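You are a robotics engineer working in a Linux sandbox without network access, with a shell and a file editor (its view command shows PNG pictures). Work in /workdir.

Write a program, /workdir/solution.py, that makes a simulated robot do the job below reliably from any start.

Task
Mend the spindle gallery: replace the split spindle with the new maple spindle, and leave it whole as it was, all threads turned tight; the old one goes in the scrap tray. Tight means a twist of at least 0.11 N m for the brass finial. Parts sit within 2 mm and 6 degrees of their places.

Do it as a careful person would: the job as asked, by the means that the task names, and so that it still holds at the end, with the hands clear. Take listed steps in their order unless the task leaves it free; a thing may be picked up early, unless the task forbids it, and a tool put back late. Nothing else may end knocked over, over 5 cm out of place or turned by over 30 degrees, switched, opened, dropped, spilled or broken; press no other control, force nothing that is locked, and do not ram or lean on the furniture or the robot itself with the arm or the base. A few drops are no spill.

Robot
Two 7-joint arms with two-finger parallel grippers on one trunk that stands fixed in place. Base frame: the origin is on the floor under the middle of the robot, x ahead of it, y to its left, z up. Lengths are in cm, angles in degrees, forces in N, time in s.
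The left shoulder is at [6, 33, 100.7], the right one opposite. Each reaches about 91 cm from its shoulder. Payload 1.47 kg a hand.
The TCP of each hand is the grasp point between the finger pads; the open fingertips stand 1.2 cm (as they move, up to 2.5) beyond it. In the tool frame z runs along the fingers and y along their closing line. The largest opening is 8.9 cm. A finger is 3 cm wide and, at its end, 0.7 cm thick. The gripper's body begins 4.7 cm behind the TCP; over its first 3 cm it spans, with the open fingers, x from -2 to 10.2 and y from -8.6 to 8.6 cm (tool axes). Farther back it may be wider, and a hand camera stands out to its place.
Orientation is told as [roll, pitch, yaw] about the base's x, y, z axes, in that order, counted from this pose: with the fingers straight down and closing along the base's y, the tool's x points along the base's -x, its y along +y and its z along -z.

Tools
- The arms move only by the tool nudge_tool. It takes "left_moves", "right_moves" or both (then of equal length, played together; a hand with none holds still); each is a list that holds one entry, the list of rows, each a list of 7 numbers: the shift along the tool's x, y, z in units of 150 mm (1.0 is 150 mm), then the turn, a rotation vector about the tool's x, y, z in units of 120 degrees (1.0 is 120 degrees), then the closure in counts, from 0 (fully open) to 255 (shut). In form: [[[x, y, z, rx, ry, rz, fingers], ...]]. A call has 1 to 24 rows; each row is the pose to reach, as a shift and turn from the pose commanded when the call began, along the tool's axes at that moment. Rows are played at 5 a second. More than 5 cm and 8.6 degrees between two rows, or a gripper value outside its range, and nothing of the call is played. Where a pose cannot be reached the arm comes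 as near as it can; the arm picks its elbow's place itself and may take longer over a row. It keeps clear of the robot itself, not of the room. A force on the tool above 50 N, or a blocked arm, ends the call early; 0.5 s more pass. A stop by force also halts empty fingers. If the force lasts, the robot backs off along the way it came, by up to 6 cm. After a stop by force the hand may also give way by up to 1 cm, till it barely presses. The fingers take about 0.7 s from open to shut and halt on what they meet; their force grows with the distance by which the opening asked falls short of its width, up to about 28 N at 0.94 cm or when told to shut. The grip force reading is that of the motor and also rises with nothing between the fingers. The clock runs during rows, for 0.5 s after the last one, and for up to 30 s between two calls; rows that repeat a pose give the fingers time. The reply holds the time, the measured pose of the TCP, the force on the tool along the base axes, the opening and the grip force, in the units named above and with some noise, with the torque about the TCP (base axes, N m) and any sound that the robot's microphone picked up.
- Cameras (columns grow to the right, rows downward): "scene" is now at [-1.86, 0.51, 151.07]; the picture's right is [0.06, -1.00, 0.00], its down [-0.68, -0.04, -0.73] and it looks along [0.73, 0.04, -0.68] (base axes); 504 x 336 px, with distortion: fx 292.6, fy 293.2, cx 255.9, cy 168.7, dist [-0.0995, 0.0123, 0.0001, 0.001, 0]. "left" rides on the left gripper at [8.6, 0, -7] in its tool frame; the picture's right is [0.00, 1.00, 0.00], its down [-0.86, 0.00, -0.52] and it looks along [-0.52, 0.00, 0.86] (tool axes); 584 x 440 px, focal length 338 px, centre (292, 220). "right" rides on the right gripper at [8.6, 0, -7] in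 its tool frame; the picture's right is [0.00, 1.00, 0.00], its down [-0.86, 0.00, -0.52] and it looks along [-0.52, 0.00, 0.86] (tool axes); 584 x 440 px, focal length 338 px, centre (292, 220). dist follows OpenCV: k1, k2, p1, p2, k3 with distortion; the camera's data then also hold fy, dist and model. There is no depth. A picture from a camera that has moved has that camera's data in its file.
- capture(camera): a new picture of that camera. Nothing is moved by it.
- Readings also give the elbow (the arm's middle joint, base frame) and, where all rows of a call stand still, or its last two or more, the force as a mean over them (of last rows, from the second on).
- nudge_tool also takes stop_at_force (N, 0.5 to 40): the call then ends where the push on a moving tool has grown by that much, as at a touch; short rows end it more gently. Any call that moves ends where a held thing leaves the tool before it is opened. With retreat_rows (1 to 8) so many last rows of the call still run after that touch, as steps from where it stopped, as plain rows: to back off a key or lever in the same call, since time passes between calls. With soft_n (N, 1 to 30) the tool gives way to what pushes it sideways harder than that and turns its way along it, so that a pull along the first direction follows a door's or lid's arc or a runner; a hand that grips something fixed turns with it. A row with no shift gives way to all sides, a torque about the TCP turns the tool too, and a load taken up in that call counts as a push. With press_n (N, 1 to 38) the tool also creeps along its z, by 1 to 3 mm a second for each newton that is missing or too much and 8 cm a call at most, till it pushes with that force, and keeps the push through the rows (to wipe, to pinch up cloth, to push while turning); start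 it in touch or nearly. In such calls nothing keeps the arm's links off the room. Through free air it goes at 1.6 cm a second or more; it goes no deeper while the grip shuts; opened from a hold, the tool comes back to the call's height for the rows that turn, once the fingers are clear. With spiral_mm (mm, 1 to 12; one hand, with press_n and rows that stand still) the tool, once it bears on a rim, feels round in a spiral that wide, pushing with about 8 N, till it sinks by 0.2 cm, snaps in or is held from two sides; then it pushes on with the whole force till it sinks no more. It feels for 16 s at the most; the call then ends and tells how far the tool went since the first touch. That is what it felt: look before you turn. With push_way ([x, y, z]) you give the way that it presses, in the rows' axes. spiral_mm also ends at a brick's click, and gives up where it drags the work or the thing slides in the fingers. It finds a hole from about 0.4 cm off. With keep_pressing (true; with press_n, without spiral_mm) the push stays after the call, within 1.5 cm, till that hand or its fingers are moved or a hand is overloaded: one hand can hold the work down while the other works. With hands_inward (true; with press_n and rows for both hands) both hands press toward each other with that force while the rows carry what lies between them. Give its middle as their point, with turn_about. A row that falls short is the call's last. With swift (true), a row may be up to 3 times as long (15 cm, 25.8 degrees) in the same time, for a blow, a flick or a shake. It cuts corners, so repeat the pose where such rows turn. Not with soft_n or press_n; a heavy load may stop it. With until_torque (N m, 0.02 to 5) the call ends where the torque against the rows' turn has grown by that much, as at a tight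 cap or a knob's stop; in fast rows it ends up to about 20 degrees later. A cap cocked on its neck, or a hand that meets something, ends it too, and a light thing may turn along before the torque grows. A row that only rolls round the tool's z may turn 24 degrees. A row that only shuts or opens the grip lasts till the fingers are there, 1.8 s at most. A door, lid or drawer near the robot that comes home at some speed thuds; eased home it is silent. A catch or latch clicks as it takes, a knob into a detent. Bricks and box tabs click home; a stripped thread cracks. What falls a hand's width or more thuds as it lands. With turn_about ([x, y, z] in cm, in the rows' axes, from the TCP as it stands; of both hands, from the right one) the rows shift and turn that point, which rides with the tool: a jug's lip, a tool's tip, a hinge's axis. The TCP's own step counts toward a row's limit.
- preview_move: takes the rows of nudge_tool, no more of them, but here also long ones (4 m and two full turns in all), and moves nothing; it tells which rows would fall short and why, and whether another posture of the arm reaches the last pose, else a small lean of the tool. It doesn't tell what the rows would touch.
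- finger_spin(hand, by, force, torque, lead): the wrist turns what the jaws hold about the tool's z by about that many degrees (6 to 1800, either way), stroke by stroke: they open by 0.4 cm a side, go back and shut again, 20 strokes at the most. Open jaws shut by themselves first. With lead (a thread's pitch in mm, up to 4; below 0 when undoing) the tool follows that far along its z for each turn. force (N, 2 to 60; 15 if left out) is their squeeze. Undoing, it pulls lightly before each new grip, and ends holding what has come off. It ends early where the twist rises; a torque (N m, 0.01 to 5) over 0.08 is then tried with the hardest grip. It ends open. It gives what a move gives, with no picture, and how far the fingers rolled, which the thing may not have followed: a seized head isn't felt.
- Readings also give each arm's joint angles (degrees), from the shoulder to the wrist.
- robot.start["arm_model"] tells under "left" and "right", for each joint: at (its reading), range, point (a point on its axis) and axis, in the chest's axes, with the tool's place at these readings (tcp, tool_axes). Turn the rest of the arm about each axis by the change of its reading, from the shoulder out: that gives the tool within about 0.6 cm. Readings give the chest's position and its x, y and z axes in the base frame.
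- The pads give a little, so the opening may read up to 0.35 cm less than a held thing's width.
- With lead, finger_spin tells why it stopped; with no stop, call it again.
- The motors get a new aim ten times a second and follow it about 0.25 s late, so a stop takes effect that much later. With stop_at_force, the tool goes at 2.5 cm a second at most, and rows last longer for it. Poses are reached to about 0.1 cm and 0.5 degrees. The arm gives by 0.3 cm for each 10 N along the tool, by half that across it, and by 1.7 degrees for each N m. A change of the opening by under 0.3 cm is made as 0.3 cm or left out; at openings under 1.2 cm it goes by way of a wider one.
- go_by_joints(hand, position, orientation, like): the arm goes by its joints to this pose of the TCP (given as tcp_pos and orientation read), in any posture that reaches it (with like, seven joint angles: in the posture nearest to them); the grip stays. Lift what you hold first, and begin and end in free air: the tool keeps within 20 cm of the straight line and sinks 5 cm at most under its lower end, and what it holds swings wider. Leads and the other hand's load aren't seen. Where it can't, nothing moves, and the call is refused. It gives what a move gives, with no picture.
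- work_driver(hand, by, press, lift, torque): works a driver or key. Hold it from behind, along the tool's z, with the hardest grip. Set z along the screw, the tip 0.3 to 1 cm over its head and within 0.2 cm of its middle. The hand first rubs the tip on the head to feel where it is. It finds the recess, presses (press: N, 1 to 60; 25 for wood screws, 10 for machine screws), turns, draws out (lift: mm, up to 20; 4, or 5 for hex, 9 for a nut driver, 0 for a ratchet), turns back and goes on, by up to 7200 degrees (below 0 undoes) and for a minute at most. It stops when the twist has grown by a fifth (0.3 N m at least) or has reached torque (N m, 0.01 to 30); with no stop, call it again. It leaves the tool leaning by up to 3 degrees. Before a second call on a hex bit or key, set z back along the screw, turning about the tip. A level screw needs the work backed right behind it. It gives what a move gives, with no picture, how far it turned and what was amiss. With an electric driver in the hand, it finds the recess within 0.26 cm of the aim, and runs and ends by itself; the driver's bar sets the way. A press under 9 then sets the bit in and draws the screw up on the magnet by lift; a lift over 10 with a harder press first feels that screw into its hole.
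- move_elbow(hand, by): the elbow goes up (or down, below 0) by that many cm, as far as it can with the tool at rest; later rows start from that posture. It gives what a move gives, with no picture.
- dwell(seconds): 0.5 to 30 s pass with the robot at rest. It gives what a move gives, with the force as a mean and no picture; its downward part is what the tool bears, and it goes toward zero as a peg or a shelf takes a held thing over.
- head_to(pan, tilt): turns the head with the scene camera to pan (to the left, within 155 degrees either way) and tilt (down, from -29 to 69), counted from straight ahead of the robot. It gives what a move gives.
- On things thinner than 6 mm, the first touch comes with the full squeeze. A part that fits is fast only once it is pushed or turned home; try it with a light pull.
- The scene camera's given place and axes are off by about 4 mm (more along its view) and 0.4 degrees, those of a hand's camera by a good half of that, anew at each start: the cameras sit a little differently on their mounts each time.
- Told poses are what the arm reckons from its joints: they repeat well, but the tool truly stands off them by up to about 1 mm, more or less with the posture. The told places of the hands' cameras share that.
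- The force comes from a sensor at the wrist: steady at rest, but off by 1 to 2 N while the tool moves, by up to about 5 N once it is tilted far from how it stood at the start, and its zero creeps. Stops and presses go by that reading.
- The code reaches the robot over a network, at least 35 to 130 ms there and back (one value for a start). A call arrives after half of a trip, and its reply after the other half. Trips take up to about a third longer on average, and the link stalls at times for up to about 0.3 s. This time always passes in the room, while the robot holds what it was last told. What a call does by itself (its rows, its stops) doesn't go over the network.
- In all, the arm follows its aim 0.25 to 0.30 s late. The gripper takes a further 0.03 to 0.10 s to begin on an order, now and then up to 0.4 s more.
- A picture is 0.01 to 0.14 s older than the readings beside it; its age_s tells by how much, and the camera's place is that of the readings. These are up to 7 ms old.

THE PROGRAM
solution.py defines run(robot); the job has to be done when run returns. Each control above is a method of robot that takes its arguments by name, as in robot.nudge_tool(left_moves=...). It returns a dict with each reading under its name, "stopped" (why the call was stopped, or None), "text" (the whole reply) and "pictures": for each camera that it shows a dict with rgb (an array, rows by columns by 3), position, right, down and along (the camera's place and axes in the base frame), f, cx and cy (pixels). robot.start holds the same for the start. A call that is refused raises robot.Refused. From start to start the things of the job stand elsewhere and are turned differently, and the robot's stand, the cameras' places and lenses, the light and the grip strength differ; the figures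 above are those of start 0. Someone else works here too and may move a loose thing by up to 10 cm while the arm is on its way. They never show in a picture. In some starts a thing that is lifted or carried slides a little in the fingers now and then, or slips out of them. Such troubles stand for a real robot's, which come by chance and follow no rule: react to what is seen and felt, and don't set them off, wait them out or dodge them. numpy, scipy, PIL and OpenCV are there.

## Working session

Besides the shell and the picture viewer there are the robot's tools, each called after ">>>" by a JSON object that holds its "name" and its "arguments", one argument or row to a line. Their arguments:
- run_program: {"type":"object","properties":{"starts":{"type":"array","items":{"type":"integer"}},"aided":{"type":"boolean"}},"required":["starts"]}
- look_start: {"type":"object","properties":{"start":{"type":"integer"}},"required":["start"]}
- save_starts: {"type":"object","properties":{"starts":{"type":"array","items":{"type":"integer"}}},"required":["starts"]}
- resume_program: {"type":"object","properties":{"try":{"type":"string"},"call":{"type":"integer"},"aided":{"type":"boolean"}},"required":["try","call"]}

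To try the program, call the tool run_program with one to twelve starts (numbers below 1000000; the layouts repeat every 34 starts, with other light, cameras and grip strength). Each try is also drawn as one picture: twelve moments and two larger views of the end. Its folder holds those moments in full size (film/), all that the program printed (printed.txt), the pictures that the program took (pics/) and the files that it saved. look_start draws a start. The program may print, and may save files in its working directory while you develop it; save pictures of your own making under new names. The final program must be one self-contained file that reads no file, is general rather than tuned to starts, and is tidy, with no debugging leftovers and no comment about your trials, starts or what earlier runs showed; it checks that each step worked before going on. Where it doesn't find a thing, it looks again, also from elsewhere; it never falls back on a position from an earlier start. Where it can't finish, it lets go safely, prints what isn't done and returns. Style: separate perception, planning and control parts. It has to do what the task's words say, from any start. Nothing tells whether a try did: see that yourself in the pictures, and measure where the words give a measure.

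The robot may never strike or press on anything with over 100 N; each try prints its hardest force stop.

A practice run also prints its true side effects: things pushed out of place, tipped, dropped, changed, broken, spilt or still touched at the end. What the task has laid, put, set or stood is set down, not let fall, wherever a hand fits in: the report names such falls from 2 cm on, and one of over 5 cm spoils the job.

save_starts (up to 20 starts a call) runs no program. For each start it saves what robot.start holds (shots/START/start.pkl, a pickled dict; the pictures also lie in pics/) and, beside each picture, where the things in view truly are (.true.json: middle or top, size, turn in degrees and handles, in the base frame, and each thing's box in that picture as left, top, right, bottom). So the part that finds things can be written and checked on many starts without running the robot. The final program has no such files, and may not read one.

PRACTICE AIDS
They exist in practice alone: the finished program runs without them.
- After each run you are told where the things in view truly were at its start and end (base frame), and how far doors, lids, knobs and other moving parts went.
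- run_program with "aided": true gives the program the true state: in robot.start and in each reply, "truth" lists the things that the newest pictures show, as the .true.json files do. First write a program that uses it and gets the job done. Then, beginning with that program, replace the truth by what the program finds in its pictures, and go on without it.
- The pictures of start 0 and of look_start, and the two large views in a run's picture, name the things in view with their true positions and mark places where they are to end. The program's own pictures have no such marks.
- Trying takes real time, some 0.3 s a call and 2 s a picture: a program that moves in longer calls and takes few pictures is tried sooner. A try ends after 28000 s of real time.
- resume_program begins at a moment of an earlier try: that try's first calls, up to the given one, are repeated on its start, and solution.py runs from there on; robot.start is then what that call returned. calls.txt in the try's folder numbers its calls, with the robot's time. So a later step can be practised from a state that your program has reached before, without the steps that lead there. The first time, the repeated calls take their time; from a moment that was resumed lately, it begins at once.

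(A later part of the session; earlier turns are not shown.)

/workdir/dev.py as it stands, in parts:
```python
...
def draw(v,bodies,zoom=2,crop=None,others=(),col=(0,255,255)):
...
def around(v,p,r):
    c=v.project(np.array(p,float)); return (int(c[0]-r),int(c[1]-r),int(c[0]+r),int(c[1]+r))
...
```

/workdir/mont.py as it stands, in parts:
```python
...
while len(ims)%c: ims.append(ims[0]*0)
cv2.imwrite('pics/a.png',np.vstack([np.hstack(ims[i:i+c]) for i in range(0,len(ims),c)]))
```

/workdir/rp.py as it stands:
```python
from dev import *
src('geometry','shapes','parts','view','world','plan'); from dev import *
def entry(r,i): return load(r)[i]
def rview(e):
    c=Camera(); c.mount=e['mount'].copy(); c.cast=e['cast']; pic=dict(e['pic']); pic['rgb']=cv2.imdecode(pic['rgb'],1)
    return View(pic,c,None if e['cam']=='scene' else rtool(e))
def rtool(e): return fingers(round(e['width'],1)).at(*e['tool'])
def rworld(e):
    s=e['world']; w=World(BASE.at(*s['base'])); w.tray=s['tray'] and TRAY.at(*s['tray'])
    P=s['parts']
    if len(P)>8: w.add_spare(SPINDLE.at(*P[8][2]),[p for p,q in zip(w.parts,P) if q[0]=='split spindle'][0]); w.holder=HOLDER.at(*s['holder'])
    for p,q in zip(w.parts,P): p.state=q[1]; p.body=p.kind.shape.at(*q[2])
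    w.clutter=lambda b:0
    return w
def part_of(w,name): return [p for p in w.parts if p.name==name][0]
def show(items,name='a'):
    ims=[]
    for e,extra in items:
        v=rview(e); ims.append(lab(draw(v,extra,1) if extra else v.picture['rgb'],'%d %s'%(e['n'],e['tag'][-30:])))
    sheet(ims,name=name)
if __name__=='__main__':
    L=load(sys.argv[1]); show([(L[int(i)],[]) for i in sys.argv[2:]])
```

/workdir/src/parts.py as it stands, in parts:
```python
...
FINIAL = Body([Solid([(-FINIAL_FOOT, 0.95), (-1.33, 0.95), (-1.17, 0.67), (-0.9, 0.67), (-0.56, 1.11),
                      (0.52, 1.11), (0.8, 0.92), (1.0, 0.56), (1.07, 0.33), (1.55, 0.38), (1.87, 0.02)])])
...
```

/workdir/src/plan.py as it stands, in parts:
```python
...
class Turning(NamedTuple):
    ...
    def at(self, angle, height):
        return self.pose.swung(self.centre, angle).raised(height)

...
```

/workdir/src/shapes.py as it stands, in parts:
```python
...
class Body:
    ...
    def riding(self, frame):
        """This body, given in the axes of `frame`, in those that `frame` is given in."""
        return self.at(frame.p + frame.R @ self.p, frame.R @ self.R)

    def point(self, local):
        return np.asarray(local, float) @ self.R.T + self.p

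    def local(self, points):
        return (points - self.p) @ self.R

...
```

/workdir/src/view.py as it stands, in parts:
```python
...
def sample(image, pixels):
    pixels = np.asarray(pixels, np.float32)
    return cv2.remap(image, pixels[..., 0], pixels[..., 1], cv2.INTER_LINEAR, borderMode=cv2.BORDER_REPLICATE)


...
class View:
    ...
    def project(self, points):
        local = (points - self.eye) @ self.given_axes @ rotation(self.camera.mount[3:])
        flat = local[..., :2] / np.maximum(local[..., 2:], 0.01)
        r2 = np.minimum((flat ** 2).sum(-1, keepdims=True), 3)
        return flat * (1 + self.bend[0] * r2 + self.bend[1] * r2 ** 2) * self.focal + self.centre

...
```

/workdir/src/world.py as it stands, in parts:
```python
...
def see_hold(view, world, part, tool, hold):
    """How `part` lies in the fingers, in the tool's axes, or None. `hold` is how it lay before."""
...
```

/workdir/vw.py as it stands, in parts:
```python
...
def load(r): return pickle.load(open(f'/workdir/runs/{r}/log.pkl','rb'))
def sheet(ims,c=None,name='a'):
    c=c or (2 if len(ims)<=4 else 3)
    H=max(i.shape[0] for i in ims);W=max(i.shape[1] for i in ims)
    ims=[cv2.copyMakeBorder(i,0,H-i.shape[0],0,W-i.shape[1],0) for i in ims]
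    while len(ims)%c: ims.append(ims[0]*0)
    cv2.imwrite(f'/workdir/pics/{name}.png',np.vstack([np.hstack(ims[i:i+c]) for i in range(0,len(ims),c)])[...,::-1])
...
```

>>> {"name": "run_program", "arguments": {
  "starts": [123,124,125,126,127,128,129,130,131,132,133,134],
  "aided": true
}}

```text
start 123: the program ran to its end; ended at 703 s after 610 calls; force stops 0; side effects: none; picture: runs/034_start123/film.png
truly, at the start (base frame, cm): maple spindle middle [70.0, 24.5, 86.1], turned -90.0 degrees; new maple spindle middle [67.0, 39.5, 85.1], turned -90.0 degrees; maple spindle middle [70.0, 16.0, 86.1], turned -90.0 degrees; maple spindle middle [70.0, 11.7, 86.1], turned -90.0 degrees; maple spindle middle [70.0, 7.5, 86.1], turned -90.0 degrees; gallery rail middle [70.0, 16.0, 90.3], turned -90.0 degrees; brass finial middle [70.0, 28.8, 92.7], turned -90.0 degrees; brass finial middle [70.0, 3.2, 92.7], turned -90.0 degrees; split spindle middle [70.0, 20.2, 86.1], turned -90.0 degrees; scrap tray top [67.0, -8.5, 80.4], turned -90.0 degrees
truly, at the end (base frame, cm): maple spindle middle [69.9, 24.5, 86.1], turned -90.0 degrees; new maple spindle middle [67.0, 39.5, 85.1], turned -90.0 degrees; maple spindle middle [69.9, 15.9, 86.1], turned -90.0 degrees; maple spindle middle [69.9, 11.7, 86.1], turned -90.0 degrees; maple spindle middle [69.9, 7.4, 86.1], turned -90.0 degrees; gallery rail middle [69.9, 15.9, 90.3], turned -90.0 degrees; brass finial middle [69.9, 28.7, 92.7], turned -90.0 degrees; brass finial middle [58.4, 2.3, 81.7], turned 76.0 degrees; split spindle middle [69.9, 20.2, 86.1], turned -90.0 degrees; scrap tray top [67.0, -8.5, 80.4], turned -90.0 degrees
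With the right finial: nothing bears it there. Trying again.
With the right finial: nothing bears it there. Trying again.
With the right finial: nothing bears it there. Trying again.
With the right finial: nothing bears it there. Trying again.
With the right finial: nothing bears it there. Trying again.
With the right finial: nothing bears it there. Trying again.
With the right finial: nothing bears it there. Trying again.
With the right finial: nothing bears it there. Trying again.
With the right finial: nothing bears it there. Trying again.
With the right finial: nothing bears it there. Trying again.
With the right finial: nothing bears it there. Trying again.
With the right finial: nothing bears it there. Trying again.
With the right finial: nothing bears it there. Trying again.
With the right finial: nothing bears it there. Trying again.
Stopped: the right finial could not be brought to its place. Not done: take off the finials and the rail; lay the split spindle in the tray; set in the new spindle; put the rail back; screw both finials on tight; check the whole.

start 124: the program ran to its end; ended at 437 s after 319 calls; force stops 0; side effects: none; picture: runs/034_start124/film.png
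truly, at the start (base frame, cm): maple spindle middle [60.0, 14.5, 86.1], turned -90.0 degrees; new maple spindle middle [57.0, 29.5, 85.1], turned -90.0 degrees; maple spindle middle [60.0, 6.0, 86.1], turned -90.0 degrees; maple spindle middle [60.0, 1.7, 86.1], turned -90.0 degrees; maple spindle middle [60.0, -2.5, 86.1], turned -90.0 degrees; gallery rail middle [60.0, 6.0, 90.3], turned -90.0 degrees; brass finial middle [60.0, 18.8, 92.7], turned -90.0 degrees; brass finial middle [60.0, -6.8, 92.7], turned -90.0 degrees; split spindle middle [60.0, 10.2, 86.1], turned -90.0 degrees; scrap tray top [57.0, -18.5, 80.4], turned -90.0 degrees; scrap tray middle [57.0, -18.5, 81.2], turned -90.0 degrees; lid middle [75.5, -20.5, 99.3], turned -110.0 degrees; gallery base middle [60.0, 6.0, 86.3], turned -90.0 degrees
truly, at the end (base frame, cm): maple spindle middle [59.9, 14.4, 86.1], turned -90.0 degrees; new maple spindle middle [52.6, 20.6, 80.7], turned -25.0 degrees; maple spindle middle [60.0, 5.9, 86.1], turned -90.0 degrees; maple spindle middle [60.0, 1.7, 86.1], turned -90.0 degrees; maple spindle middle [60.0, -2.6, 86.1], turned -90.0 degrees; gallery rail middle [48.4, 12.2, 80.7], turned -90.0 degrees; brass finial middle [48.4, 31.9, 81.7], turned -103.0 degrees; brass finial middle [48.3, -8.0, 81.7], turned 36.0 degrees; split spindle middle [57.4, -17.6, 81.1], turned -92.0 degrees; scrap tray top [57.0, -18.5, 80.4], turned -90.0 degrees; scrap tray middle [57.0, -18.5, 81.2], turned -90.0 degrees; lid middle [75.5, -20.5, 99.3], turned -110.0 degrees
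With the right finial: dropped. Trying again.
With the rail: dropped. Trying again.
With the new spindle: dropped. Trying again.
Stopped: the new spindle cannot be taken where it lies. Not done: set in the new spindle; put the rail back; screw both finials on tight; check the whole.

start 125: the program ran to its end; ended at 1204 s after 886 calls; force stops 0; side effects: rail finial1 was dropped, not set down; rail finial2 was dropped, not set down; rail top was dropped, not set down; picture: runs/034_start125/film.png
truly, at the start (base frame, cm): maple spindle middle [60.0, 9.5, 86.1], turned -90.0 degrees; new maple spindle middle [57.0, 24.5, 85.1], turned -90.0 degrees; maple spindle middle [60.0, 1.0, 86.1], turned -90.0 degrees; maple spindle middle [60.0, -3.3, 86.1], turned -90.0 degrees; maple spindle middle [60.0, -7.5, 86.1], turned -90.0 degrees; gallery rail middle [60.0, 1.0, 90.3], turned -90.0 degrees; brass finial middle [60.0, 13.8, 92.7], turned -90.0 degrees; brass finial middle [60.0, -11.8, 92.7], turned -90.0 degrees; split spindle middle [60.0, 5.2, 86.1], turned -90.0 degrees; scrap tray top [57.0, -23.5, 80.4], turned -90.0 degrees; scrap tray middle [57.0, -23.5, 81.2], turned -90.0 degrees; gallery base middle [60.0, 1.0, 86.3], turned -90.0 degrees
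truly, at the end (base frame, cm): maple spindle middle [60.1, 9.5, 86.1], turned -89.0 degrees; new maple spindle middle [60.0, 5.2, 86.1], turned -90.0 degrees; maple spindle middle [60.0, 1.0, 86.1], turned -89.0 degrees; maple spindle middle [60.0, -3.3, 86.1], turned -90.0 degrees; maple spindle middle [60.0, -7.5, 86.1], turned -90.0 degrees; gallery rail middle [60.1, 1.0, 90.3], turned 90.0 degrees; brass finial middle [60.1, 13.8, 92.7], turned 62.0 degrees; brass finial middle [60.0, -11.8, 92.7], turned -4.0 degrees; split spindle middle [57.1, -23.9, 81.1], turned -90.0 degrees; scrap tray top [57.0, -23.5, 80.4], turned -90.0 degrees; scrap tray middle [57.0, -23.5, 81.2], turned -90.0 degrees; lid middle [75.5, -25.5, 99.3], turned -110.0 degrees; honey dye bottle middle [75.5, -25.5, 89.9], turned -110.0 degrees; dyed maple slat middle [76.0, 55.5, 82.8], turned -90.0 degrees
With the right finial: dropped. Trying again.
With the left finial: dropped. Trying again.
With the rail: the rail is not where it was. Trying again.
With the rail: dropped. Trying again.
With the left finial: the left finial is not where it was. Trying again.
With the left finial: the left finial is not where it was. Trying again.
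With the right finial: the right finial is not where it was. Trying again.
With the right finial: stopped in row 2 (right hand): the force on the tool changed by as much as was asked. Trying again.
The gallery is mended, its finials are tight and the split spindle lies in the tray.

start 126: the program ran to its end; ended at 506 s after 361 calls; force stops 0; side effects: none; picture: runs/034_start126/film.png
truly, at the start (base frame, cm): maple spindle middle [65.0, 14.5, 86.1], turned -90.0 degrees; new maple spindle middle [62.0, 29.5, 85.1], turned -90.0 degrees; maple spindle middle [65.0, 6.0, 86.1], turned -90.0 degrees; maple spindle middle [65.0, 1.7, 86.1], turned -90.0 degrees; maple spindle middle [65.0, -2.5, 86.1], turned -90.0 degrees; gallery rail middle [65.0, 6.0, 90.3], turned -90.0 degrees; brass finial middle [65.0, 18.8, 92.7], turned -90.0 degrees; brass finial middle [65.0, -6.8, 92.7], turned -90.0 degrees; split spindle middle [65.0, 10.2, 86.1], turned -90.0 degrees; scrap tray top [62.0, -18.5, 80.4], turned -90.0 degrees; scrap tray middle [62.0, -18.5, 81.2], turned -90.0 degrees; gallery base middle [65.0, 6.0, 86.3], turned -90.0 degrees
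truly, at the end (base frame, cm): maple spindle middle [65.1, 14.5, 86.1], turned -90.0 degrees; new maple spindle middle [56.7, 8.9, 80.7], turned -16.0 degrees; maple spindle middle [65.1, 6.1, 86.1], turned -90.0 degrees; maple spindle middle [65.1, 1.8, 86.1], turned -90.0 degrees; maple spindle middle [65.1, -2.4, 86.1], turned -90.0 degrees; gallery rail middle [53.5, 12.1, 80.7], turned -90.0 degrees; brass finial middle [53.5, 32.0, 81.7], turned -105.0 degrees; brass finial middle [53.5, -8.0, 81.7], turned 46.0 degrees; split spindle middle [62.2, -18.5, 81.1], turned -91.0 degrees; scrap tray top [62.0, -18.5, 80.4], turned -90.0 degrees; scrap tray middle [62.0, -18.5, 81.2], turned -90.0 degrees
With the right finial: dropped. Trying again.
With the new spindle: dropped. Trying again.
Stopped: the new spindle cannot be taken where it lies. Not done: set in the new spindle; put the rail back; screw both finials on tight; check the whole.

start 127: the program ran to its end; ended at 622 s after 426 calls; force stops 0; side effects: none; picture: runs/034_start127/film.png
truly, at the start (base frame, cm): maple spindle middle [65.0, 19.5, 86.1], turned -90.0 degrees; new maple spindle middle [62.0, 34.5, 85.1], turned -90.0 degrees; maple spindle middle [65.0, 11.0, 86.1], turned -90.0 degrees; maple spindle middle [65.0, 6.7, 86.1], turned -90.0 degrees; maple spindle middle [65.0, 2.5, 86.1], turned -90.0 degrees; gallery rail middle [65.0, 11.0, 90.3], turned -90.0 degrees; brass finial middle [65.0, 23.8, 92.7], turned -90.0 degrees; brass finial middle [65.0, -1.8, 92.7], turned -90.0 degrees; split spindle middle [65.0, 15.2, 86.1], turned -90.0 degrees; scrap tray top [62.0, -13.5, 80.4], turned -90.0 degrees; scrap tray middle [62.0, -13.5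, 81.2], turned -90.0 degrees; gallery base middle [65.0, 11.0, 86.3], turned -90.0 degrees
truly, at the end (base frame, cm): maple spindle middle [64.9, 19.6, 86.1], turned -90.0 degrees; new maple spindle middle [62.0, 34.5, 85.1], turned -90.0 degrees; maple spindle middle [64.9, 11.1, 86.1], turned -90.0 degrees; maple spindle middle [64.9, 6.8, 86.1], turned -91.0 degrees; maple spindle middle [64.9, 2.6, 86.1], turned -91.0 degrees; gallery rail middle [56.4, 15.7, 80.7], turned -91.0 degrees; brass finial middle [53.4, 37.2, 81.7], turned -105.0 degrees; brass finial middle [53.4, -2.9, 81.7], turned -154.0 degrees; split spindle middle [61.9, -13.9, 81.1], turned -90.0 degrees; scrap tray top [62.1, -13.8, 80.4], turned -92.0 degrees
With the rail: dropped. Trying again.
With the split spindle: dropped. Trying again.
With the split spindle: nothing bears it there. Trying again.
With the split spindle: nothing bears it there. Trying again.
Stopped: there is no place for the split spindle. Not done: lay the split spindle in the tray; set in the new spindle; put the rail back; screw both finials on tight; check the whole.

start 128: the program ran to its end; ended at 524 s after 321 calls; force stops 0; side effects: none; picture: runs/034_start128/film.png
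truly, at the start (base frame, cm): maple spindle middle [70.0, 24.5, 86.1], turned -90.0 degrees; new maple spindle middle [67.0, 39.5, 85.1], turned -90.0 degrees; maple spindle middle [70.0, 16.0, 86.1], turned -90.0 degrees; maple spindle middle [70.0, 11.8, 86.1], turned -90.0 degrees; maple spindle middle [70.0, 7.5, 86.1], turned -90.0 degrees; gallery rail middle [70.0, 16.0, 90.3], turned -90.0 degrees; brass finial middle [70.0, 28.8, 92.7], turned -90.0 degrees; brass finial middle [70.0, 3.2, 92.7], turned -90.0 degrees; split spindle middle [70.0, 20.3, 86.1], turned -90.0 degrees; scrap tray top [67.0, -8.5, 80.4], turned -90.0 degrees; scrap tray middle [67.0, -8.5, 81.2], turned -90.0 degrees
truly, at the end (base frame, cm): maple spindle middle [70.0, 24.4, 86.1], turned -90.0 degrees; new maple spindle middle [67.0, 39.5, 85.1], turned -90.0 degrees; maple spindle middle [70.0, 15.9, 86.1], turned -90.0 degrees; maple spindle middle [70.0, 11.7, 86.1], turned -90.0 degrees; maple spindle middle [70.0, 7.4, 86.1], turned -90.0 degrees; gallery rail middle [58.4, 38.2, 80.7], turned -90.0 degrees; brass finial middle [61.4, 38.7, 81.7], turned -100.0 degrees; brass finial middle [58.4, 1.9, 81.7], turned 74.0 degrees; split spindle middle [70.0, 20.2, 86.1], turned -90.0 degrees; scrap tray top [67.0, -8.5, 80.4], turned -90.0 degrees
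With the left finial: dropped. Trying again.
With the rail: the rail is not where it was. Trying again.
With the rail: no free way for the hand. Trying again.
With the rail: no free way for the hand. Trying again.
With the rail: no free way for the hand. Trying again.
With the rail: no free way for the hand. Trying again.
With the rail: no free way for the hand. Trying again.
With the rail: no free way for the hand. Trying again.
Stopped: the hand does not come free. Not done: take off the finials and the rail; lay the split spindle in the tray; set in the new spindle; put the rail back; screw both finials on tight; check the whole.
The hand could not be taken back: no free way for the hand.

start 129: the program ran to its end; ended at 1367 s after 1110 calls; force stops 1, the hardest at 55 N; side effects: none; picture: runs/034_start129/film.png
truly, at the start (base frame, cm): maple spindle middle [60.0, 14.5, 86.1], turned -90.0 degrees; new maple spindle middle [57.0, 29.5, 85.1], turned -90.0 degrees; maple spindle middle [60.0, 6.0, 86.1], turned -90.0 degrees; maple spindle middle [60.0, 1.7, 86.1], turned -90.0 degrees; maple spindle middle [60.0, -2.5, 86.1], turned -90.0 degrees; gallery rail middle [60.0, 6.0, 90.3], turned -90.0 degrees; brass finial middle [60.0, 18.8, 92.7], turned -90.0 degrees; brass finial middle [60.0, -6.8, 92.7], turned -90.0 degrees; split spindle middle [60.0, 10.2, 86.1], turned -90.0 degrees; scrap tray top [57.0, -18.5, 80.4], turned -90.0 degrees; scrap tray middle [57.0, -18.5, 81.2], turned -90.0 degrees; gallery base middle [60.0, 6.0, 86.3], turned -90.0 degrees; lid middle [75.5, -20.5, 99.3], turned -110.0 degrees
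truly, at the end (base frame, cm): maple spindle middle [60.1, 14.5, 86.1], turned -91.0 degrees; new maple spindle middle [60.1, 10.3, 86.1], turned -90.0 degrees; maple spindle middle [60.0, 6.1, 86.1], turned -90.0 degrees; maple spindle middle [60.0, 1.8, 86.1], turned -90.0 degrees; maple spindle middle [60.0, -2.5, 86.1], turned -90.0 degrees; gallery rail middle [60.1, 6.1, 90.3], turned -90.0 degrees; brass finial middle [60.1, 18.8, 92.7], turned -133.0 degrees; brass finial middle [59.9, -6.8, 92.7], turned -116.0 degrees; split spindle middle [57.0, -18.7, 81.1], turned 90.0 degrees; scrap tray top [57.0, -18.5, 80.4], turned -90.0 degrees; scrap tray middle [57.0, -18.5, 81.2], turned -90.0 degrees; lid middle [75.5, -20.5, 99.3], turned -110.0 degrees
With the rail: dropped. Trying again.
With the rail: the rail is not where it was. Trying again.
With the rail: stopped in row 7 (left hand): the force on the tool passed its limit at 55 N (the readings are from after the stop). Trying again.
With the rail: dropped. Trying again.
With the rail: no free way for the hand. Trying again.
With the rail: dropped. Trying again.
The gallery is mended, its finials are tight and the split spindle lies in the tray.

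start 130: the program ran to its end; ended at 801 s after 467 calls; force stops 0; side effects: none; picture: runs/034_start130/film.png
truly, at the start (base frame, cm): maple spindle middle [60.0, 9.5, 86.1], turned -90.0 degrees; new maple spindle middle [57.0, 24.5, 85.1], turned -90.0 degrees; maple spindle middle [60.0, 1.0, 86.1], turned -90.0 degrees; maple spindle middle [60.0, -3.3, 86.1], turned -90.0 degrees; maple spindle middle [60.0, -7.5, 86.1], turned -90.0 degrees; gallery rail middle [60.0, 1.0, 90.3], turned -90.0 degrees; brass finial middle [60.0, 13.8, 92.7], turned -90.0 degrees; brass finial middle [60.0, -11.8, 92.7], turned -90.0 degrees; split spindle middle [60.0, 5.2, 86.1], turned -90.0 degrees; scrap tray top [57.0, -23.5, 80.4], turned -90.0 degrees; scrap tray middle [57.0, -23.5, 81.2], turned -90.0 degrees; gallery base middle [60.0, 1.0, 86.3], turned -90.0 degrees
truly, at the end (base frame, cm): maple spindle middle [60.0, 9.4, 86.1], turned -90.0 degrees; new maple spindle middle [57.0, 24.5, 85.1], turned -90.0 degrees; maple spindle middle [60.1, 0.9, 86.1], turned -90.0 degrees; maple spindle middle [60.1, -3.3, 86.1], turned -90.0 degrees; maple spindle middle [60.1, -7.6, 86.1], turned -90.0 degrees; gallery rail middle [48.5, 6.8, 80.7], turned -90.0 degrees; brass finial middle [48.5, 26.9, 81.7], turned -105.0 degrees; brass finial middle [48.6, -13.0, 81.7], turned 46.0 degrees; split spindle middle [52.2, 2.8, 84.4], turned -83.0 degrees; scrap tray top [57.0, -23.5, 80.4], turned -90.0 degrees; scrap tray middle [57.0, -23.5, 81.2], turned -90.0 degrees; lid middle [75.5, -25.5, 99.3], turned -110.0 degrees; honey dye bottle middle [75.5, -25.5, 89.9], turned -110.0 degrees; dyed maple slat middle [76.0, 55.5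, 82.8], turned -90.0 degrees
With the rail: dropped. Trying again.
With the split spindle: dropped. Trying again.
With the split spindle: the split spindle is not where it was. Trying again.
With the split spindle: the split spindle is not where it was. Trying again.
With the split spindle: the split spindle is not where it was. Trying again.
With the split spindle: the split spindle is not where it was. Trying again.
With the split spindle: the split spindle is not where it was. Trying again.
With the split spindle: the split spindle is not where it was. Trying again.
With the split spindle: the split spindle is not where it was. Trying again.
With the split spindle: the split spindle is not where it was. Trying again.
With the split spindle: the split spindle is not where it was. Trying again.
With the split spindle: the split spindle is not where it was. Trying again.
With the split spindle: the split spindle is not where it was. Trying again.
With the split spindle: the split spindle is not where it was. Trying again.
With the split spindle: the split spindle is not where it was. Trying again.
Stopped: the split spindle could not be brought to its place. Not done: lay the split spindle in the tray; set in the new spindle; put the rail back; screw both finials on tight; check the whole.

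start 131: the program ran to its end; ended at 598 s after 431 calls; force stops 0; side effects: none; picture: runs/034_start131/film.png
truly, at the start (base frame, cm): maple spindle middle [65.0, 14.5, 86.1], turned -90.0 degrees; new maple spindle middle [62.0, 29.5, 85.1], turned -90.0 degrees; maple spindle middle [65.0, 6.0, 86.1], turned -90.0 degrees; maple spindle middle [65.0, 1.7, 86.1], turned -90.0 degrees; maple spindle middle [65.0, -2.5, 86.1], turned -90.0 degrees; gallery rail middle [65.0, 6.0, 90.3], turned -90.0 degrees; brass finial middle [65.0, 18.8, 92.7], turned -90.0 degrees; brass finial middle [65.0, -6.8, 92.7], turned -90.0 degrees; split spindle middle [65.0, 10.2, 86.1], turned -90.0 degrees; scrap tray top [62.0, -18.5, 80.4], turned -90.0 degrees; scrap tray middle [62.0, -18.5, 81.2], turned -90.0 degrees
truly, at the end (base frame, cm): maple spindle middle [65.1, 14.6, 86.1], turned -90.0 degrees; new maple spindle middle [56.2, 4.8, 80.6], turned -154.0 degrees; maple spindle middle [65.1, 6.1, 86.1], turned -90.0 degrees; maple spindle middle [65.1, 1.9, 86.1], turned -90.0 degrees; maple spindle middle [65.1, -2.4, 86.1], turned -90.0 degrees; gallery rail middle [52.7, 12.0, 80.7], turned -91.0 degrees; brass finial middle [53.6, 31.9, 81.7], turned -105.0 degrees; brass finial middle [53.5, -8.0, 81.7], turned 31.0 degrees; split spindle middle [62.0, -18.4, 81.1], turned 91.0 degrees; scrap tray top [62.0, -18.5, 80.4], turned -90.0 degrees; scrap tray middle [62.0, -18.5, 81.2], turned -90.0 degrees
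With the left finial: stopped in row 5 (left hand): the held thing left the tool. Trying again.
With the rail: dropped. Trying again.
With the split spindle: dropped. Trying again.
With the new spindle: stopped in row 13 (left hand): the held thing left the tool. Trying again.
Stopped: the new spindle cannot be taken where it lies. Not done: set in the new spindle; put the rail back; screw both finials on tight; check the whole.

start 132: the program ran to its end; ended at 1095 s after 809 calls; force stops 0; side effects: none; picture: runs/034_start132/film.png
truly, at the start (base frame, cm): maple spindle middle [60.0, 14.5, 86.1], turned -90.0 degrees; new maple spindle middle [57.0, 29.5, 85.1], turned -90.0 degrees; maple spindle middle [60.0, 6.0, 86.1], turned -90.0 degrees; maple spindle middle [60.0, 1.8, 86.1], turned -90.0 degrees; maple spindle middle [60.0, -2.5, 86.1], turned -90.0 degrees; gallery rail middle [60.0, 6.0, 90.3], turned -90.0 degrees; brass finial middle [60.0, 18.8, 92.7], turned -90.0 degrees; brass finial middle [60.0, -6.8, 92.7], turned -90.0 degrees; split spindle middle [60.0, 10.3, 86.1], turned -90.0 degrees; scrap tray top [57.0, -18.5, 80.4], turned -90.0 degrees; lid middle [75.5, -20.5, 99.3], turned -110.0 degrees; scrap tray middle [57.0, -18.5, 81.2], turned -90.0 degrees
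truly, at the end (base frame, cm): maple spindle middle [60.1, 14.6, 86.1], turned -90.0 degrees; new maple spindle middle [60.1, 10.3, 86.1], turned -90.0 degrees; maple spindle middle [60.1, 6.1, 86.1], turned -90.0 degrees; maple spindle middle [60.1, 1.8, 86.1], turned -90.0 degrees; maple spindle middle [60.1, -2.4, 86.1], turned -88.0 degrees; gallery rail middle [60.1, 6.0, 90.3], turned -90.0 degrees; brass finial middle [60.1, 18.8, 92.7], turned -128.0 degrees; brass finial middle [60.1, -6.8, 92.7], turned -120.0 degrees; split spindle middle [57.1, -18.4, 81.1], turned -90.0 degrees; scrap tray top [57.0, -18.5, 80.4], turned -90.0 degrees; scrap tray middle [57.0, -18.5, 81.2], turned -90.0 degrees; lid middle [75.5, -20.5, 99.3], turned -110.0 degrees
With the left finial: dropped. Trying again.
With the rail: dropped. Trying again.
With the rail: the rail is not where it was. Trying again.
The gallery is mended, its finials are tight and the split spindle lies in the tray.

start 133: the program ran to its end; ended at 473 s after 325 calls; force stops 0; side effects: rail top on the floor; rail top was dropped, not set down; rail finial2 was dropped, not set down; rail finial1 was dropped, not set down; picture: runs/034_start133/film.png
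truly, at the start (base frame, cm): maple spindle middle [60.0, 9.5, 86.1], turned -90.0 degrees; new maple spindle middle [57.0, 24.5, 85.1], turned -90.0 degrees; maple spindle middle [60.0, 1.0, 86.1], turned -90.0 degrees; maple spindle middle [60.0, -3.3, 86.1], turned -90.0 degrees; maple spindle middle [60.0, -7.5, 86.1], turned -90.0 degrees; gallery rail middle [60.0, 1.0, 90.3], turned -90.0 degrees; brass finial middle [60.0, 13.8, 92.7], turned -90.0 degrees; brass finial middle [60.0, -11.8, 92.7], turned -90.0 degrees; split spindle middle [60.0, 5.2, 86.1], turned -90.0 degrees; scrap tray top [57.0, -23.5, 80.4], turned -90.0 degrees; scrap tray middle [57.0, -23.5, 81.2], turned -90.0 degrees; lid middle [75.5, -25.5, 99.3], turned -110.0 degrees; gallery base middle [60.0, 1.0, 86.3], turned -90.0 degrees; honey dye bottle middle [75.5, -25.5, 89.9], turned -110.0 degrees; raw test board middle [73.5, -7.5, 80.7], turned -88.0 degrees
truly, at the end (base frame, cm): maple spindle middle [60.1, 9.4, 86.1], turned -90.0 degrees; new maple spindle middle [57.0, 24.5, 85.1], turned -90.0 degrees; maple spindle middle [60.1, 0.9, 86.1], turned -90.0 degrees; maple spindle middle [60.1, -3.3, 86.1], turned -90.0 degrees; maple spindle middle [60.1, -7.6, 86.1], turned -90.0 degrees; gallery rail middle [-11.1, -43.1, 0.7], turned -161.0 degrees; brass finial middle [51.6, 23.6, 81.7], turned -103.0 degrees; brass finial middle [48.6, -12.9, 81.7], turned 36.0 degrees; split spindle middle [60.1, 5.1, 86.1], turned -90.0 degrees; scrap tray top [57.0, -23.5, 80.4], turned -90.0 degrees; scrap tray middle [57.0, -23.5, 81.2], turned -90.0 degrees; lid middle [75.5, -25.5, 99.3], turned -110.0 degrees; honey dye bottle middle [75.5, -25.5, 89.9], turned -110.0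 degrees; dyed maple slat middle [76.0, 55.5, 82.8], turned -90.0 degrees
With the right finial: dropped. Trying again.
With the left finial: dropped. Trying again.
With the rail: dropped. Trying again.
With the rail: the rail is not where it was. Trying again.
With the rail: the arm fell short. Trying again.
Stopped: the rail cannot be taken where it lies. Not done: take off the finials and the rail; lay the split spindle in the tray; set in the new spindle; put the rail back; screw both finials on tight; check the whole.

start 134: the program ran to its end; ended at 1096 s after 805 calls; force stops 0; side effects: none; picture: runs/034_start134/film.png
truly, at the start (base frame, cm): maple spindle middle [65.0, 14.5, 86.1], turned -90.0 degrees; new maple spindle middle [62.0, 29.5, 85.1], turned -90.0 degrees; maple spindle middle [65.0, 6.0, 86.1], turned -90.0 degrees; maple spindle middle [65.0, 1.7, 86.1], turned -90.0 degrees; maple spindle middle [65.0, -2.5, 86.1], turned -90.0 degrees; gallery rail middle [65.0, 6.0, 90.3], turned -90.0 degrees; brass finial middle [65.0, 18.8, 92.7], turned -90.0 degrees; brass finial middle [65.0, -6.8, 92.7], turned -90.0 degrees; split spindle middle [65.0, 10.2, 86.1], turned -90.0 degrees; scrap tray top [62.0, -18.5, 80.4], turned -90.0 degrees; scrap tray middle [62.0, -18.5, 81.2], turned -90.0 degrees; gallery base middle [65.0, 6.0, 86.3], turned -90.0 degrees
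truly, at the end (base frame, cm): maple spindle middle [64.9, 14.5, 86.1], turned -90.0 degrees; new maple spindle middle [64.9, 10.3, 86.1], turned -116.0 degrees; maple spindle middle [64.9, 6.0, 86.1], turned -90.0 degrees; maple spindle middle [64.9, 1.8, 86.1], turned -91.0 degrees; maple spindle middle [64.9, -2.4, 86.1], turned -90.0 degrees; gallery rail middle [64.8, 6.0, 90.3], turned -90.0 degrees; brass finial middle [64.9, 18.8, 92.7], turned -129.0 degrees; brass finial middle [64.9, -6.8, 92.7], turned -105.0 degrees; split spindle middle [62.2, -18.4, 81.1], turned -91.0 degrees; scrap tray top [62.0, -18.5, 80.4], turned -90.0 degrees; scrap tray middle [62.0, -18.5, 81.2], turned -90.0 degrees
With the right finial: dropped. Trying again.
With the left finial: dropped. Trying again.
With the rail: the rail is not where it was. Trying again.
With the rail: dropped. Trying again.
The gallery is mended, its finials are tight and the split spindle lies in the tray.
```

```bash
cd /workdir && grep -v "pic " runs/034_start123/trace.txt | sed -n '/BRING right finial/,$p' | cut -c1-140 | head -16; echo; grep -h DROP runs/034*/trace.txt | cut -c11- | awk '{printf "%s; ", $0}'; echo; grep -v "pic " runs/034_start133/trace.txt | sed -n '/BRING rail/,$p' | cut -c1-160 | head -30;  grep -v "pic " runs/034_start128/trace.txt | sed -n '/BRING rail/,$p' | cut -c1-160 | head -16
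```

```text
  36   52 BRING right finial parking seated
 164  309   unscrewed 94.05/93.98/92.7 94.12/94.07/92.8 94.20/94.13/92.9 94.27/94.19/93.0 94.35/94.25/93.0 94.42/94.30/93.1 94.50/94.35/93.2
 165  309   hold right finial [-0.52  0.08  0.68] err [-0.1  -0.11 -0.95] tilt 14/0
 165  309 set_down [58.54  1.87 81.62] [58.47  1.16 83.73] y270 l28.4
 170  322   hold right finial [-0.02 -0.12 -0.06] err [ 0.01  0.06 -1.03] tilt 1/13
 188  338 MISHAP right finial nothing bears it there [58.58  1.18 83.08] y270 l29.1 2.21
 195  343   hold right finial [-0.93 -0.02  1.23] err [-0.1  -0.17 -2.49] tilt 1/14
 195  343 set_down [58.54  1.87 81.62] [58.6   1.48 85.21] y270 l27.8
 199  347   hold right finial [-0.   -0.02 -0.  ] err [-0.03 -0.18 -2.47] tilt 0/13
 217  362 MISHAP right finial nothing bears it there [58.62  1.52 84.62] y270 l27.2 2.21
 224  368   hold right finial [-0.01 -0.   -0.01] err [-0.05 -0.25 -2.46] tilt 0/12
 224  368 set_down [58.54  1.87 81.62] [58.63  1.55 85.21] y270 l26.8
 228  371   hold right finial [-0.   -0.   -0.01] err [-0.07 -0.24 -2.49] tilt 0/11
 245  386 MISHAP right finial nothing bears it there [58.63  1.56 84.6 ] y270 l26.8 2.21
 252  391   hold right finial [ 0.02  0.02 -0.  ] err [-0.03 -0.21 -2.46] tilt 0/11
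 252  391 set_down [58.54  1.87 81.62] [58.61  1.55 85.19] y270 l26.7

DROP right finial [-13.98  11.49  11.28]; DROP rail [ 6.26 11.5   4.69]; DROP new spindle [13.8   5.61  8.47]; DROP right finial [-13.92  11.37  14.99]; DROP left finial [20.13  6.36 15.01]; DROP rail [-9.53 14.01 14.19]; DROP right finial [-13.6    6.93  15.01]; DROP new spindle [4.84 7.72 8.5 ]; DROP rail [ 5.67 10.95 14.15]; DROP split spindle [4.13 8.04 8.47]; DROP left finial [24.56 10.22 14.92]; DROP rail [ 2.44  4.9  14.18]; DROP rail [-9.56  9.58 11.75]; DROP rail [ 5.95 11.41 16.12]; DROP rail [ 6.06 11.64  8.45]; DROP split spindle [-2.05  7.87  8.49]; DROP rail [ 5.89 11.67  8.39]; DROP split spindle [-8.33  7.16  8.58]; DROP left finial [25.96 11.45  7.33]; DROP rail [ 5.94 11.4  13.47]; DROP right finial [-14.03  11.53   9.36]; DROP left finial [24.53 10.17 15.03]; DROP rail [-0.11  7.3  20.13]; DROP right finial [-13.95  11.29   3.92]; DROP left finial [26.06 11.52 13.21]; DROP rail [10.84 17.35  6.41]; 
 187  293 BRING rail parking seated
 187  293 grasp rail Bench None
 187  293 grasp rail Bench None
 187  293 grasp rail Bench ('left', '[60.1  -0.62 92.63] y90 l50.0', np.float64(4.6))
 210  319   hold rail [ 0.16 -0.08  0.05] err [0.24 0.   0.12] tilt 1/1
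 210  319 set_down [48.62  6.99 94.68] [48.7   9.17 93.29] y270 l-38.9
 214  323 SOUND heard: thud
 215  324 DROP rail [-0.11  7.3  20.13]
 215  324 MISHAP rail dropped [ 52.89  -0.48 102.36] y90 l50.2 0.0
 216  325   let go [ 52.98   0.93 100.2 ] lost
 226  334   seek rail 14 [51.85  0.71 80.77] err [0.15 0.01 0.07] tilt 180/180
 226  334 grasp rail Bench None
 226  334 grasp rail Bench None
 226  334 grasp rail Bench ('left', '[51.89 -0.86 83.02] y91 l50.0', np.float64(3.6))
 231  350   match rail mark 0.91 moved [ 0.03  0.14 -0.03] err [0.18 0.15 0.04] tilt 180/180
 235  354   match rail mark 0.89 moved [-0.   -0.01 -0.04] err [0.18 0.14 0.  ] tilt 180/180
 250  366   hold rail [ 0.19 -0.09  0.13] err [0.18 0.01 0.11] tilt 179/180
 250  366 set_down [48.78  7.02 94.68] [48.86  9.23 93.37] y270 l-39.1
 256  378   hold rail [ 0.03  0.18 -0.04] err [ 0.13  0.19 -0.07] tilt 89/91
 272  390   let go [48.76  7.08 94.55] loose
 275  395   match rail mark 0.75 moved [0.   0.04 0.03] err [ 0.16 -0.08 -0.02] tilt 90/90
 275  395 grasp rail Bench None
 275  395 grasp rail Bench None
 275  395 grasp rail Bench ('left', '[ 48.72   7.79 108.9 ] y91 l25.0', np.float64(4.6))
 280  403   match rail mark 0.26 moved [-0.01  0.06 -0.  ] err [ 0.15 -0.02 -0.02] tilt 90/90
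 280  403 MISHAP rail the rail is not where it was [ 48.72   7.79 113.31] y91 l25.0 4.59
 285  412 MISHAP rail the arm fell short [ 45.74   4.18 107.45] y144 l31.9 4.87
 289  419 SOUND heard: thud, thud
 297  425   seek rail 14 None None
 303  433   seek rail 24 None None
 256  430 BRING rail parking seated
 256  430 grasp rail Bench None
 256  430 grasp rail Bench None
 256  430 grasp rail Bench ('left', '[69.97 14.31 92.48] y90 l50.0', np.float64(4.6))
 278  456   hold rail [ 0.15 -0.03 -0.03] err [-0.03 -0.22  0.12] tilt 1/0
 278  456 set_down [58.47 21.87 94.53] [58.44 19.72 93.08] y90 l-38.8
 283  462   hold rail [ 0.05 -0.   -0.08] err [ 0.01 -0.24 -0.24] tilt 90/89
 300  475   let go [58.49 21.84 94.37] loose
 302  481 SOUND heard: thud
 303  481   match rail mark 0.01 moved [0.05 0.06 0.  ] err [  0.13 -16.3   13.67] tilt 90/0
 303  481 MISHAP rail the rail is not where it was [ 58.44  19.81 113.08] y90 l-38.8 4.6
 305  485 MISHAP rail no free way for the hand [ 56.74  20.24 118.08] y90 l-38.8 4.6
 307  489 MISHAP rail no free way for the hand [ 52.62  21.27 123.08] y90 l-38.8 4.6
 309  494 MISHAP rail no free way for the hand [ 47.77  22.49 128.08] y90 l-38.8 4.6
 311  498 MISHAP rail no free way for the hand [ 41.46  24.08 133.08] y90 l-38.8 4.6
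 313  504 MISHAP rail no free way for the hand [ 33.22  26.15 138.08] y90 l-38.8 4.6
```

```bash
cd /workdir && python3 - <<'E'
from rp import *
L=load('034_start123'); seen={}
w=rworld(L[-1])
for r in ('034_start123','034_start133','034_start128'):
  L=load(r); w=rworld(L[-1])
  for e in L[:9]:
    for t in e['truth']:
        if 'centre' in t and 'spindle' not in t['name'] and 'finial' not in t['name']: seen.setdefault(t['name'],(w.base.local(np.array(t['centre'])).round(0),t['size'],t['yaw']))
for k,v in seen.items(): print(k,*v)
ims=[]
for r in ('034_start123','034_start133'):
  L=load(r); w=rworld(L[-1]); vs=[rview(e) for e in L[:1]]
  xs,ys=np.meshgrid(np.arange(70,-70,-0.15),np.arange(-35,25,0.15)); P=w.base.point(np.stack([xs,ys,0*xs],-1))
  im=sample(vs[0].picture['rgb'],vs[0].project(P)).copy()
  for x in range(-60,61,10): cv2.putText(im,str(x),(int((70-x)/0.15)-8,395),0,0.4,(255,0,0)); cv2.circle(im,(int((70-x)/0.15),int((35+11.5)/0.15)),2,(255,0,0),-1)
  ims.append(im)
cv2.imwrite('pics/a.png',np.vstack(ims)[...,::-1])
E
```

```text
gallery rail [ 0.  0. 10.] [29.2, 2.6, 1.4] -90.0
gallery base [0. 0. 6.] [30.0, 7.0, 11.3] -90.0
sanding block [ 10. -14.   1.] [11.0, 6.2, 3.0] -82.0
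raw test board [ -8. -13.   1.] [20.0, 9.0, 1.4] -88.0
foam brush [  3. -23.   1.] [20.5, 5.0, 1.4] 82.0
dye pot [ 27. -37.   6.] [11.1, 10.8, 12.0] -90.0
scrap tray [-24.   3.   1.] [9.0, 15.0, 2.5] -90.0
lid [-26. -15.  19.] [4.0, 4.0, 1.6] -110.0
honey dye bottle [-26. -15.  10.] [8.0, 8.0, 19.8] -110.0
dyed maple slat [ 55. -16.   3.] [54.0, 8.0, 1.2] -90.0
```

View /workdir/pics/a.png

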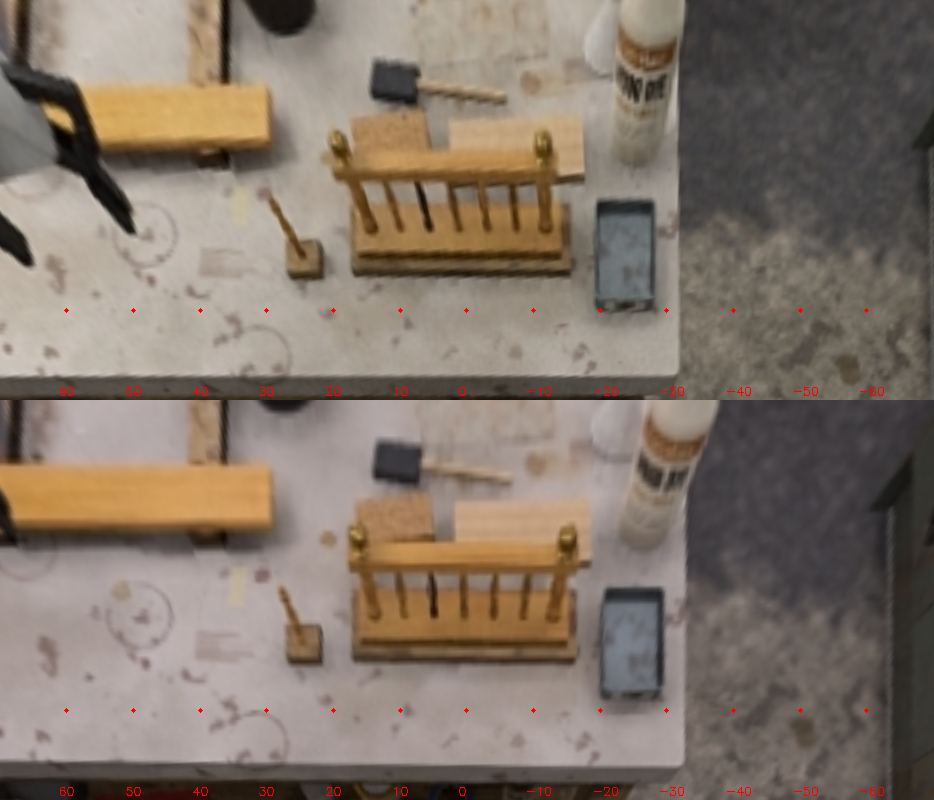

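```bash
cd /workdir && g(){ grep -v "pic " runs/034_start$1/trace.txt | sed -n "/$2/,\$p" | cut -c1-150 | head -$3; echo; }; g 130 "DROP split" 6; g 127 "DROP split" 22; g 129 "DROP rail" 16; python3 - <<'E'
from rp import *
L=load('034_start123'); ims=[]
for n in (165,170,195):
    e=[e for e in L if e['n']==n][0]; v=rview(e); w=rworld(e); p=part_of(w,'right finial'); t=rtool(e); h=FINIAL.at(*e['hold'])
    s=see_hold(v,w,p,t,h); c=around(v,h.riding(t).p,110)
    ims.append(lab(draw(v,[s.riding(t)],1.5,c),'%d seen'%n))
sheet(ims,name='a',cols=3) if 'cols' in sheet.__code__.co_varnames else sheet(ims,name='a')
E
```

```text
 261  386 DROP split spindle [-2.05  7.87  8.49]
 261  386 MISHAP split spindle dropped [52.05 -0.74 91.  ] y108 l12.4 0.0
 262  387   let go [52.2  -1.22 88.36] lost
 272  399   seek split spindle 14 [68.67 -2.32 80.53] err [16.47 -5.12 -3.87] tilt 90/0
 272  399 grasp split spindle Tray ('right', '[68.91 -5.51 82.58] y94 l0.0', np.float64(3.3))
 277  415   match split spindle mark 0.00 moved [-0.28  0.07  0.  ] err [16.19 -5.05 -3.87] tilt 90/0

 308  491 DROP split spindle [4.13 8.04 8.47]
 308  491 MISHAP split spindle dropped [56.74 15.36 91.04] y270 l0.0 0.0
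 309  492   let go [56.67 15.22 88.35] lost
 319  504   seek split spindle 14 [53.74 16.91 80.54] err [-0.06  0.01 -1.06] tilt 90/106
 319  504 grasp split spindle Tray ('left', '[50.55 17.1  82.59] y177 l0.0', np.float64(3.3))
 324  517   match split spindle mark 0.46 moved [-0.11 -0.11 -0.  ] err [-0.17 -0.1  -1.06] tilt 90/106
 329  522   match split spindle mark 0.44 moved [-0.02  0.03 -0.  ] err [-0.19 -0.07 -1.07] tilt 90/106
 338  529   hold split spindle [-0.01 -0.08 -1.02] err [-0.15 -0.02 -0.09] tilt 105/106
 338  529 set_down [ 61.66 -13.61  81.77] [ 63.89 -13.53  84.28] y0 l-30.5
 345  543   hold split spindle [0.18 0.13 0.1 ] err [-0.04  0.01 -0.03] tilt 73/73
 363  560 MISHAP split spindle nothing bears it there [ 64.06 -13.66  83.8 ] y0 l-29.0 1.25
 370  565   hold split spindle [-0.09  0.03 -0.25] err [-0.07  0.02 -0.12] tilt 80/80
 370  565 set_down [ 61.66 -13.61  81.77] [ 63.87 -13.69  84.36] y0 l-34.5
 374  570   hold split spindle [ 0.01 -0.02 -0.06] err [-0.05  0.03 -0.09] tilt 75/75
 392  584 MISHAP split spindle nothing bears it there [ 63.9  -13.66  83.72] y0 l-34.6 1.25
 399  589   hold split spindle [-0.22  0.01 -0.42] err [-0.07  0.03  0.09] tilt 79/81
 406  597   hold split spindle [ 0.04 -0.   -0.02] err [-0.12  0.03  0.04] tilt 79/81
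 420  609   let go [ 61.68 -13.6   81.22] lost
 426  622 cpu 26

 227  325 DROP rail [ 2.44  4.9  14.18]
 227  325 MISHAP rail dropped [55.16  6.25 96.54] y90 l25.4 0.0
 228  326   let go [55.23  8.68 94.11] lost
 238  335   seek rail 14 [47.89  8.38 80.66] err [ 0.09  0.18 -0.04] tilt 180/180
 238  335 grasp rail Bench None
 238  335 grasp rail Bench None
 238  335 grasp rail Bench ('left', '[47.93  6.81 82.91] y92 l50.0', np.float64(4.6))
 243  352   match rail mark 0.90 moved [-0.02  0.02 -0.02] err [ 0.07  0.2  -0.05] tilt 180/180
 249  357   match rail mark 0.88 moved [ 0.05 -0.09 -0.01] err [ 0.11  0.1  -0.07] tilt 180/180
 265  369   hold rail [ 0.07 -0.08  0.02] err [ 0.11 -0.05 -0.13] tilt 179/180
 265  369 set_down [48.61 12.23 94.54] [48.69 14.45 93.04] y270 l-39.7
 270  378   hold rail [0.25 0.13 0.04] err [ 0.09  0.15 -0.24] tilt 90/91
 287  392   let go [48.66 12.11 94.36] loose
 290  397   match rail mark 0.68 moved [-0.09  0.12  0.  ] err [ 0.07 -0.07 -0.24] tilt 90/90
 290  397 grasp rail Bench None
 290  397 grasp rail Bench None
```

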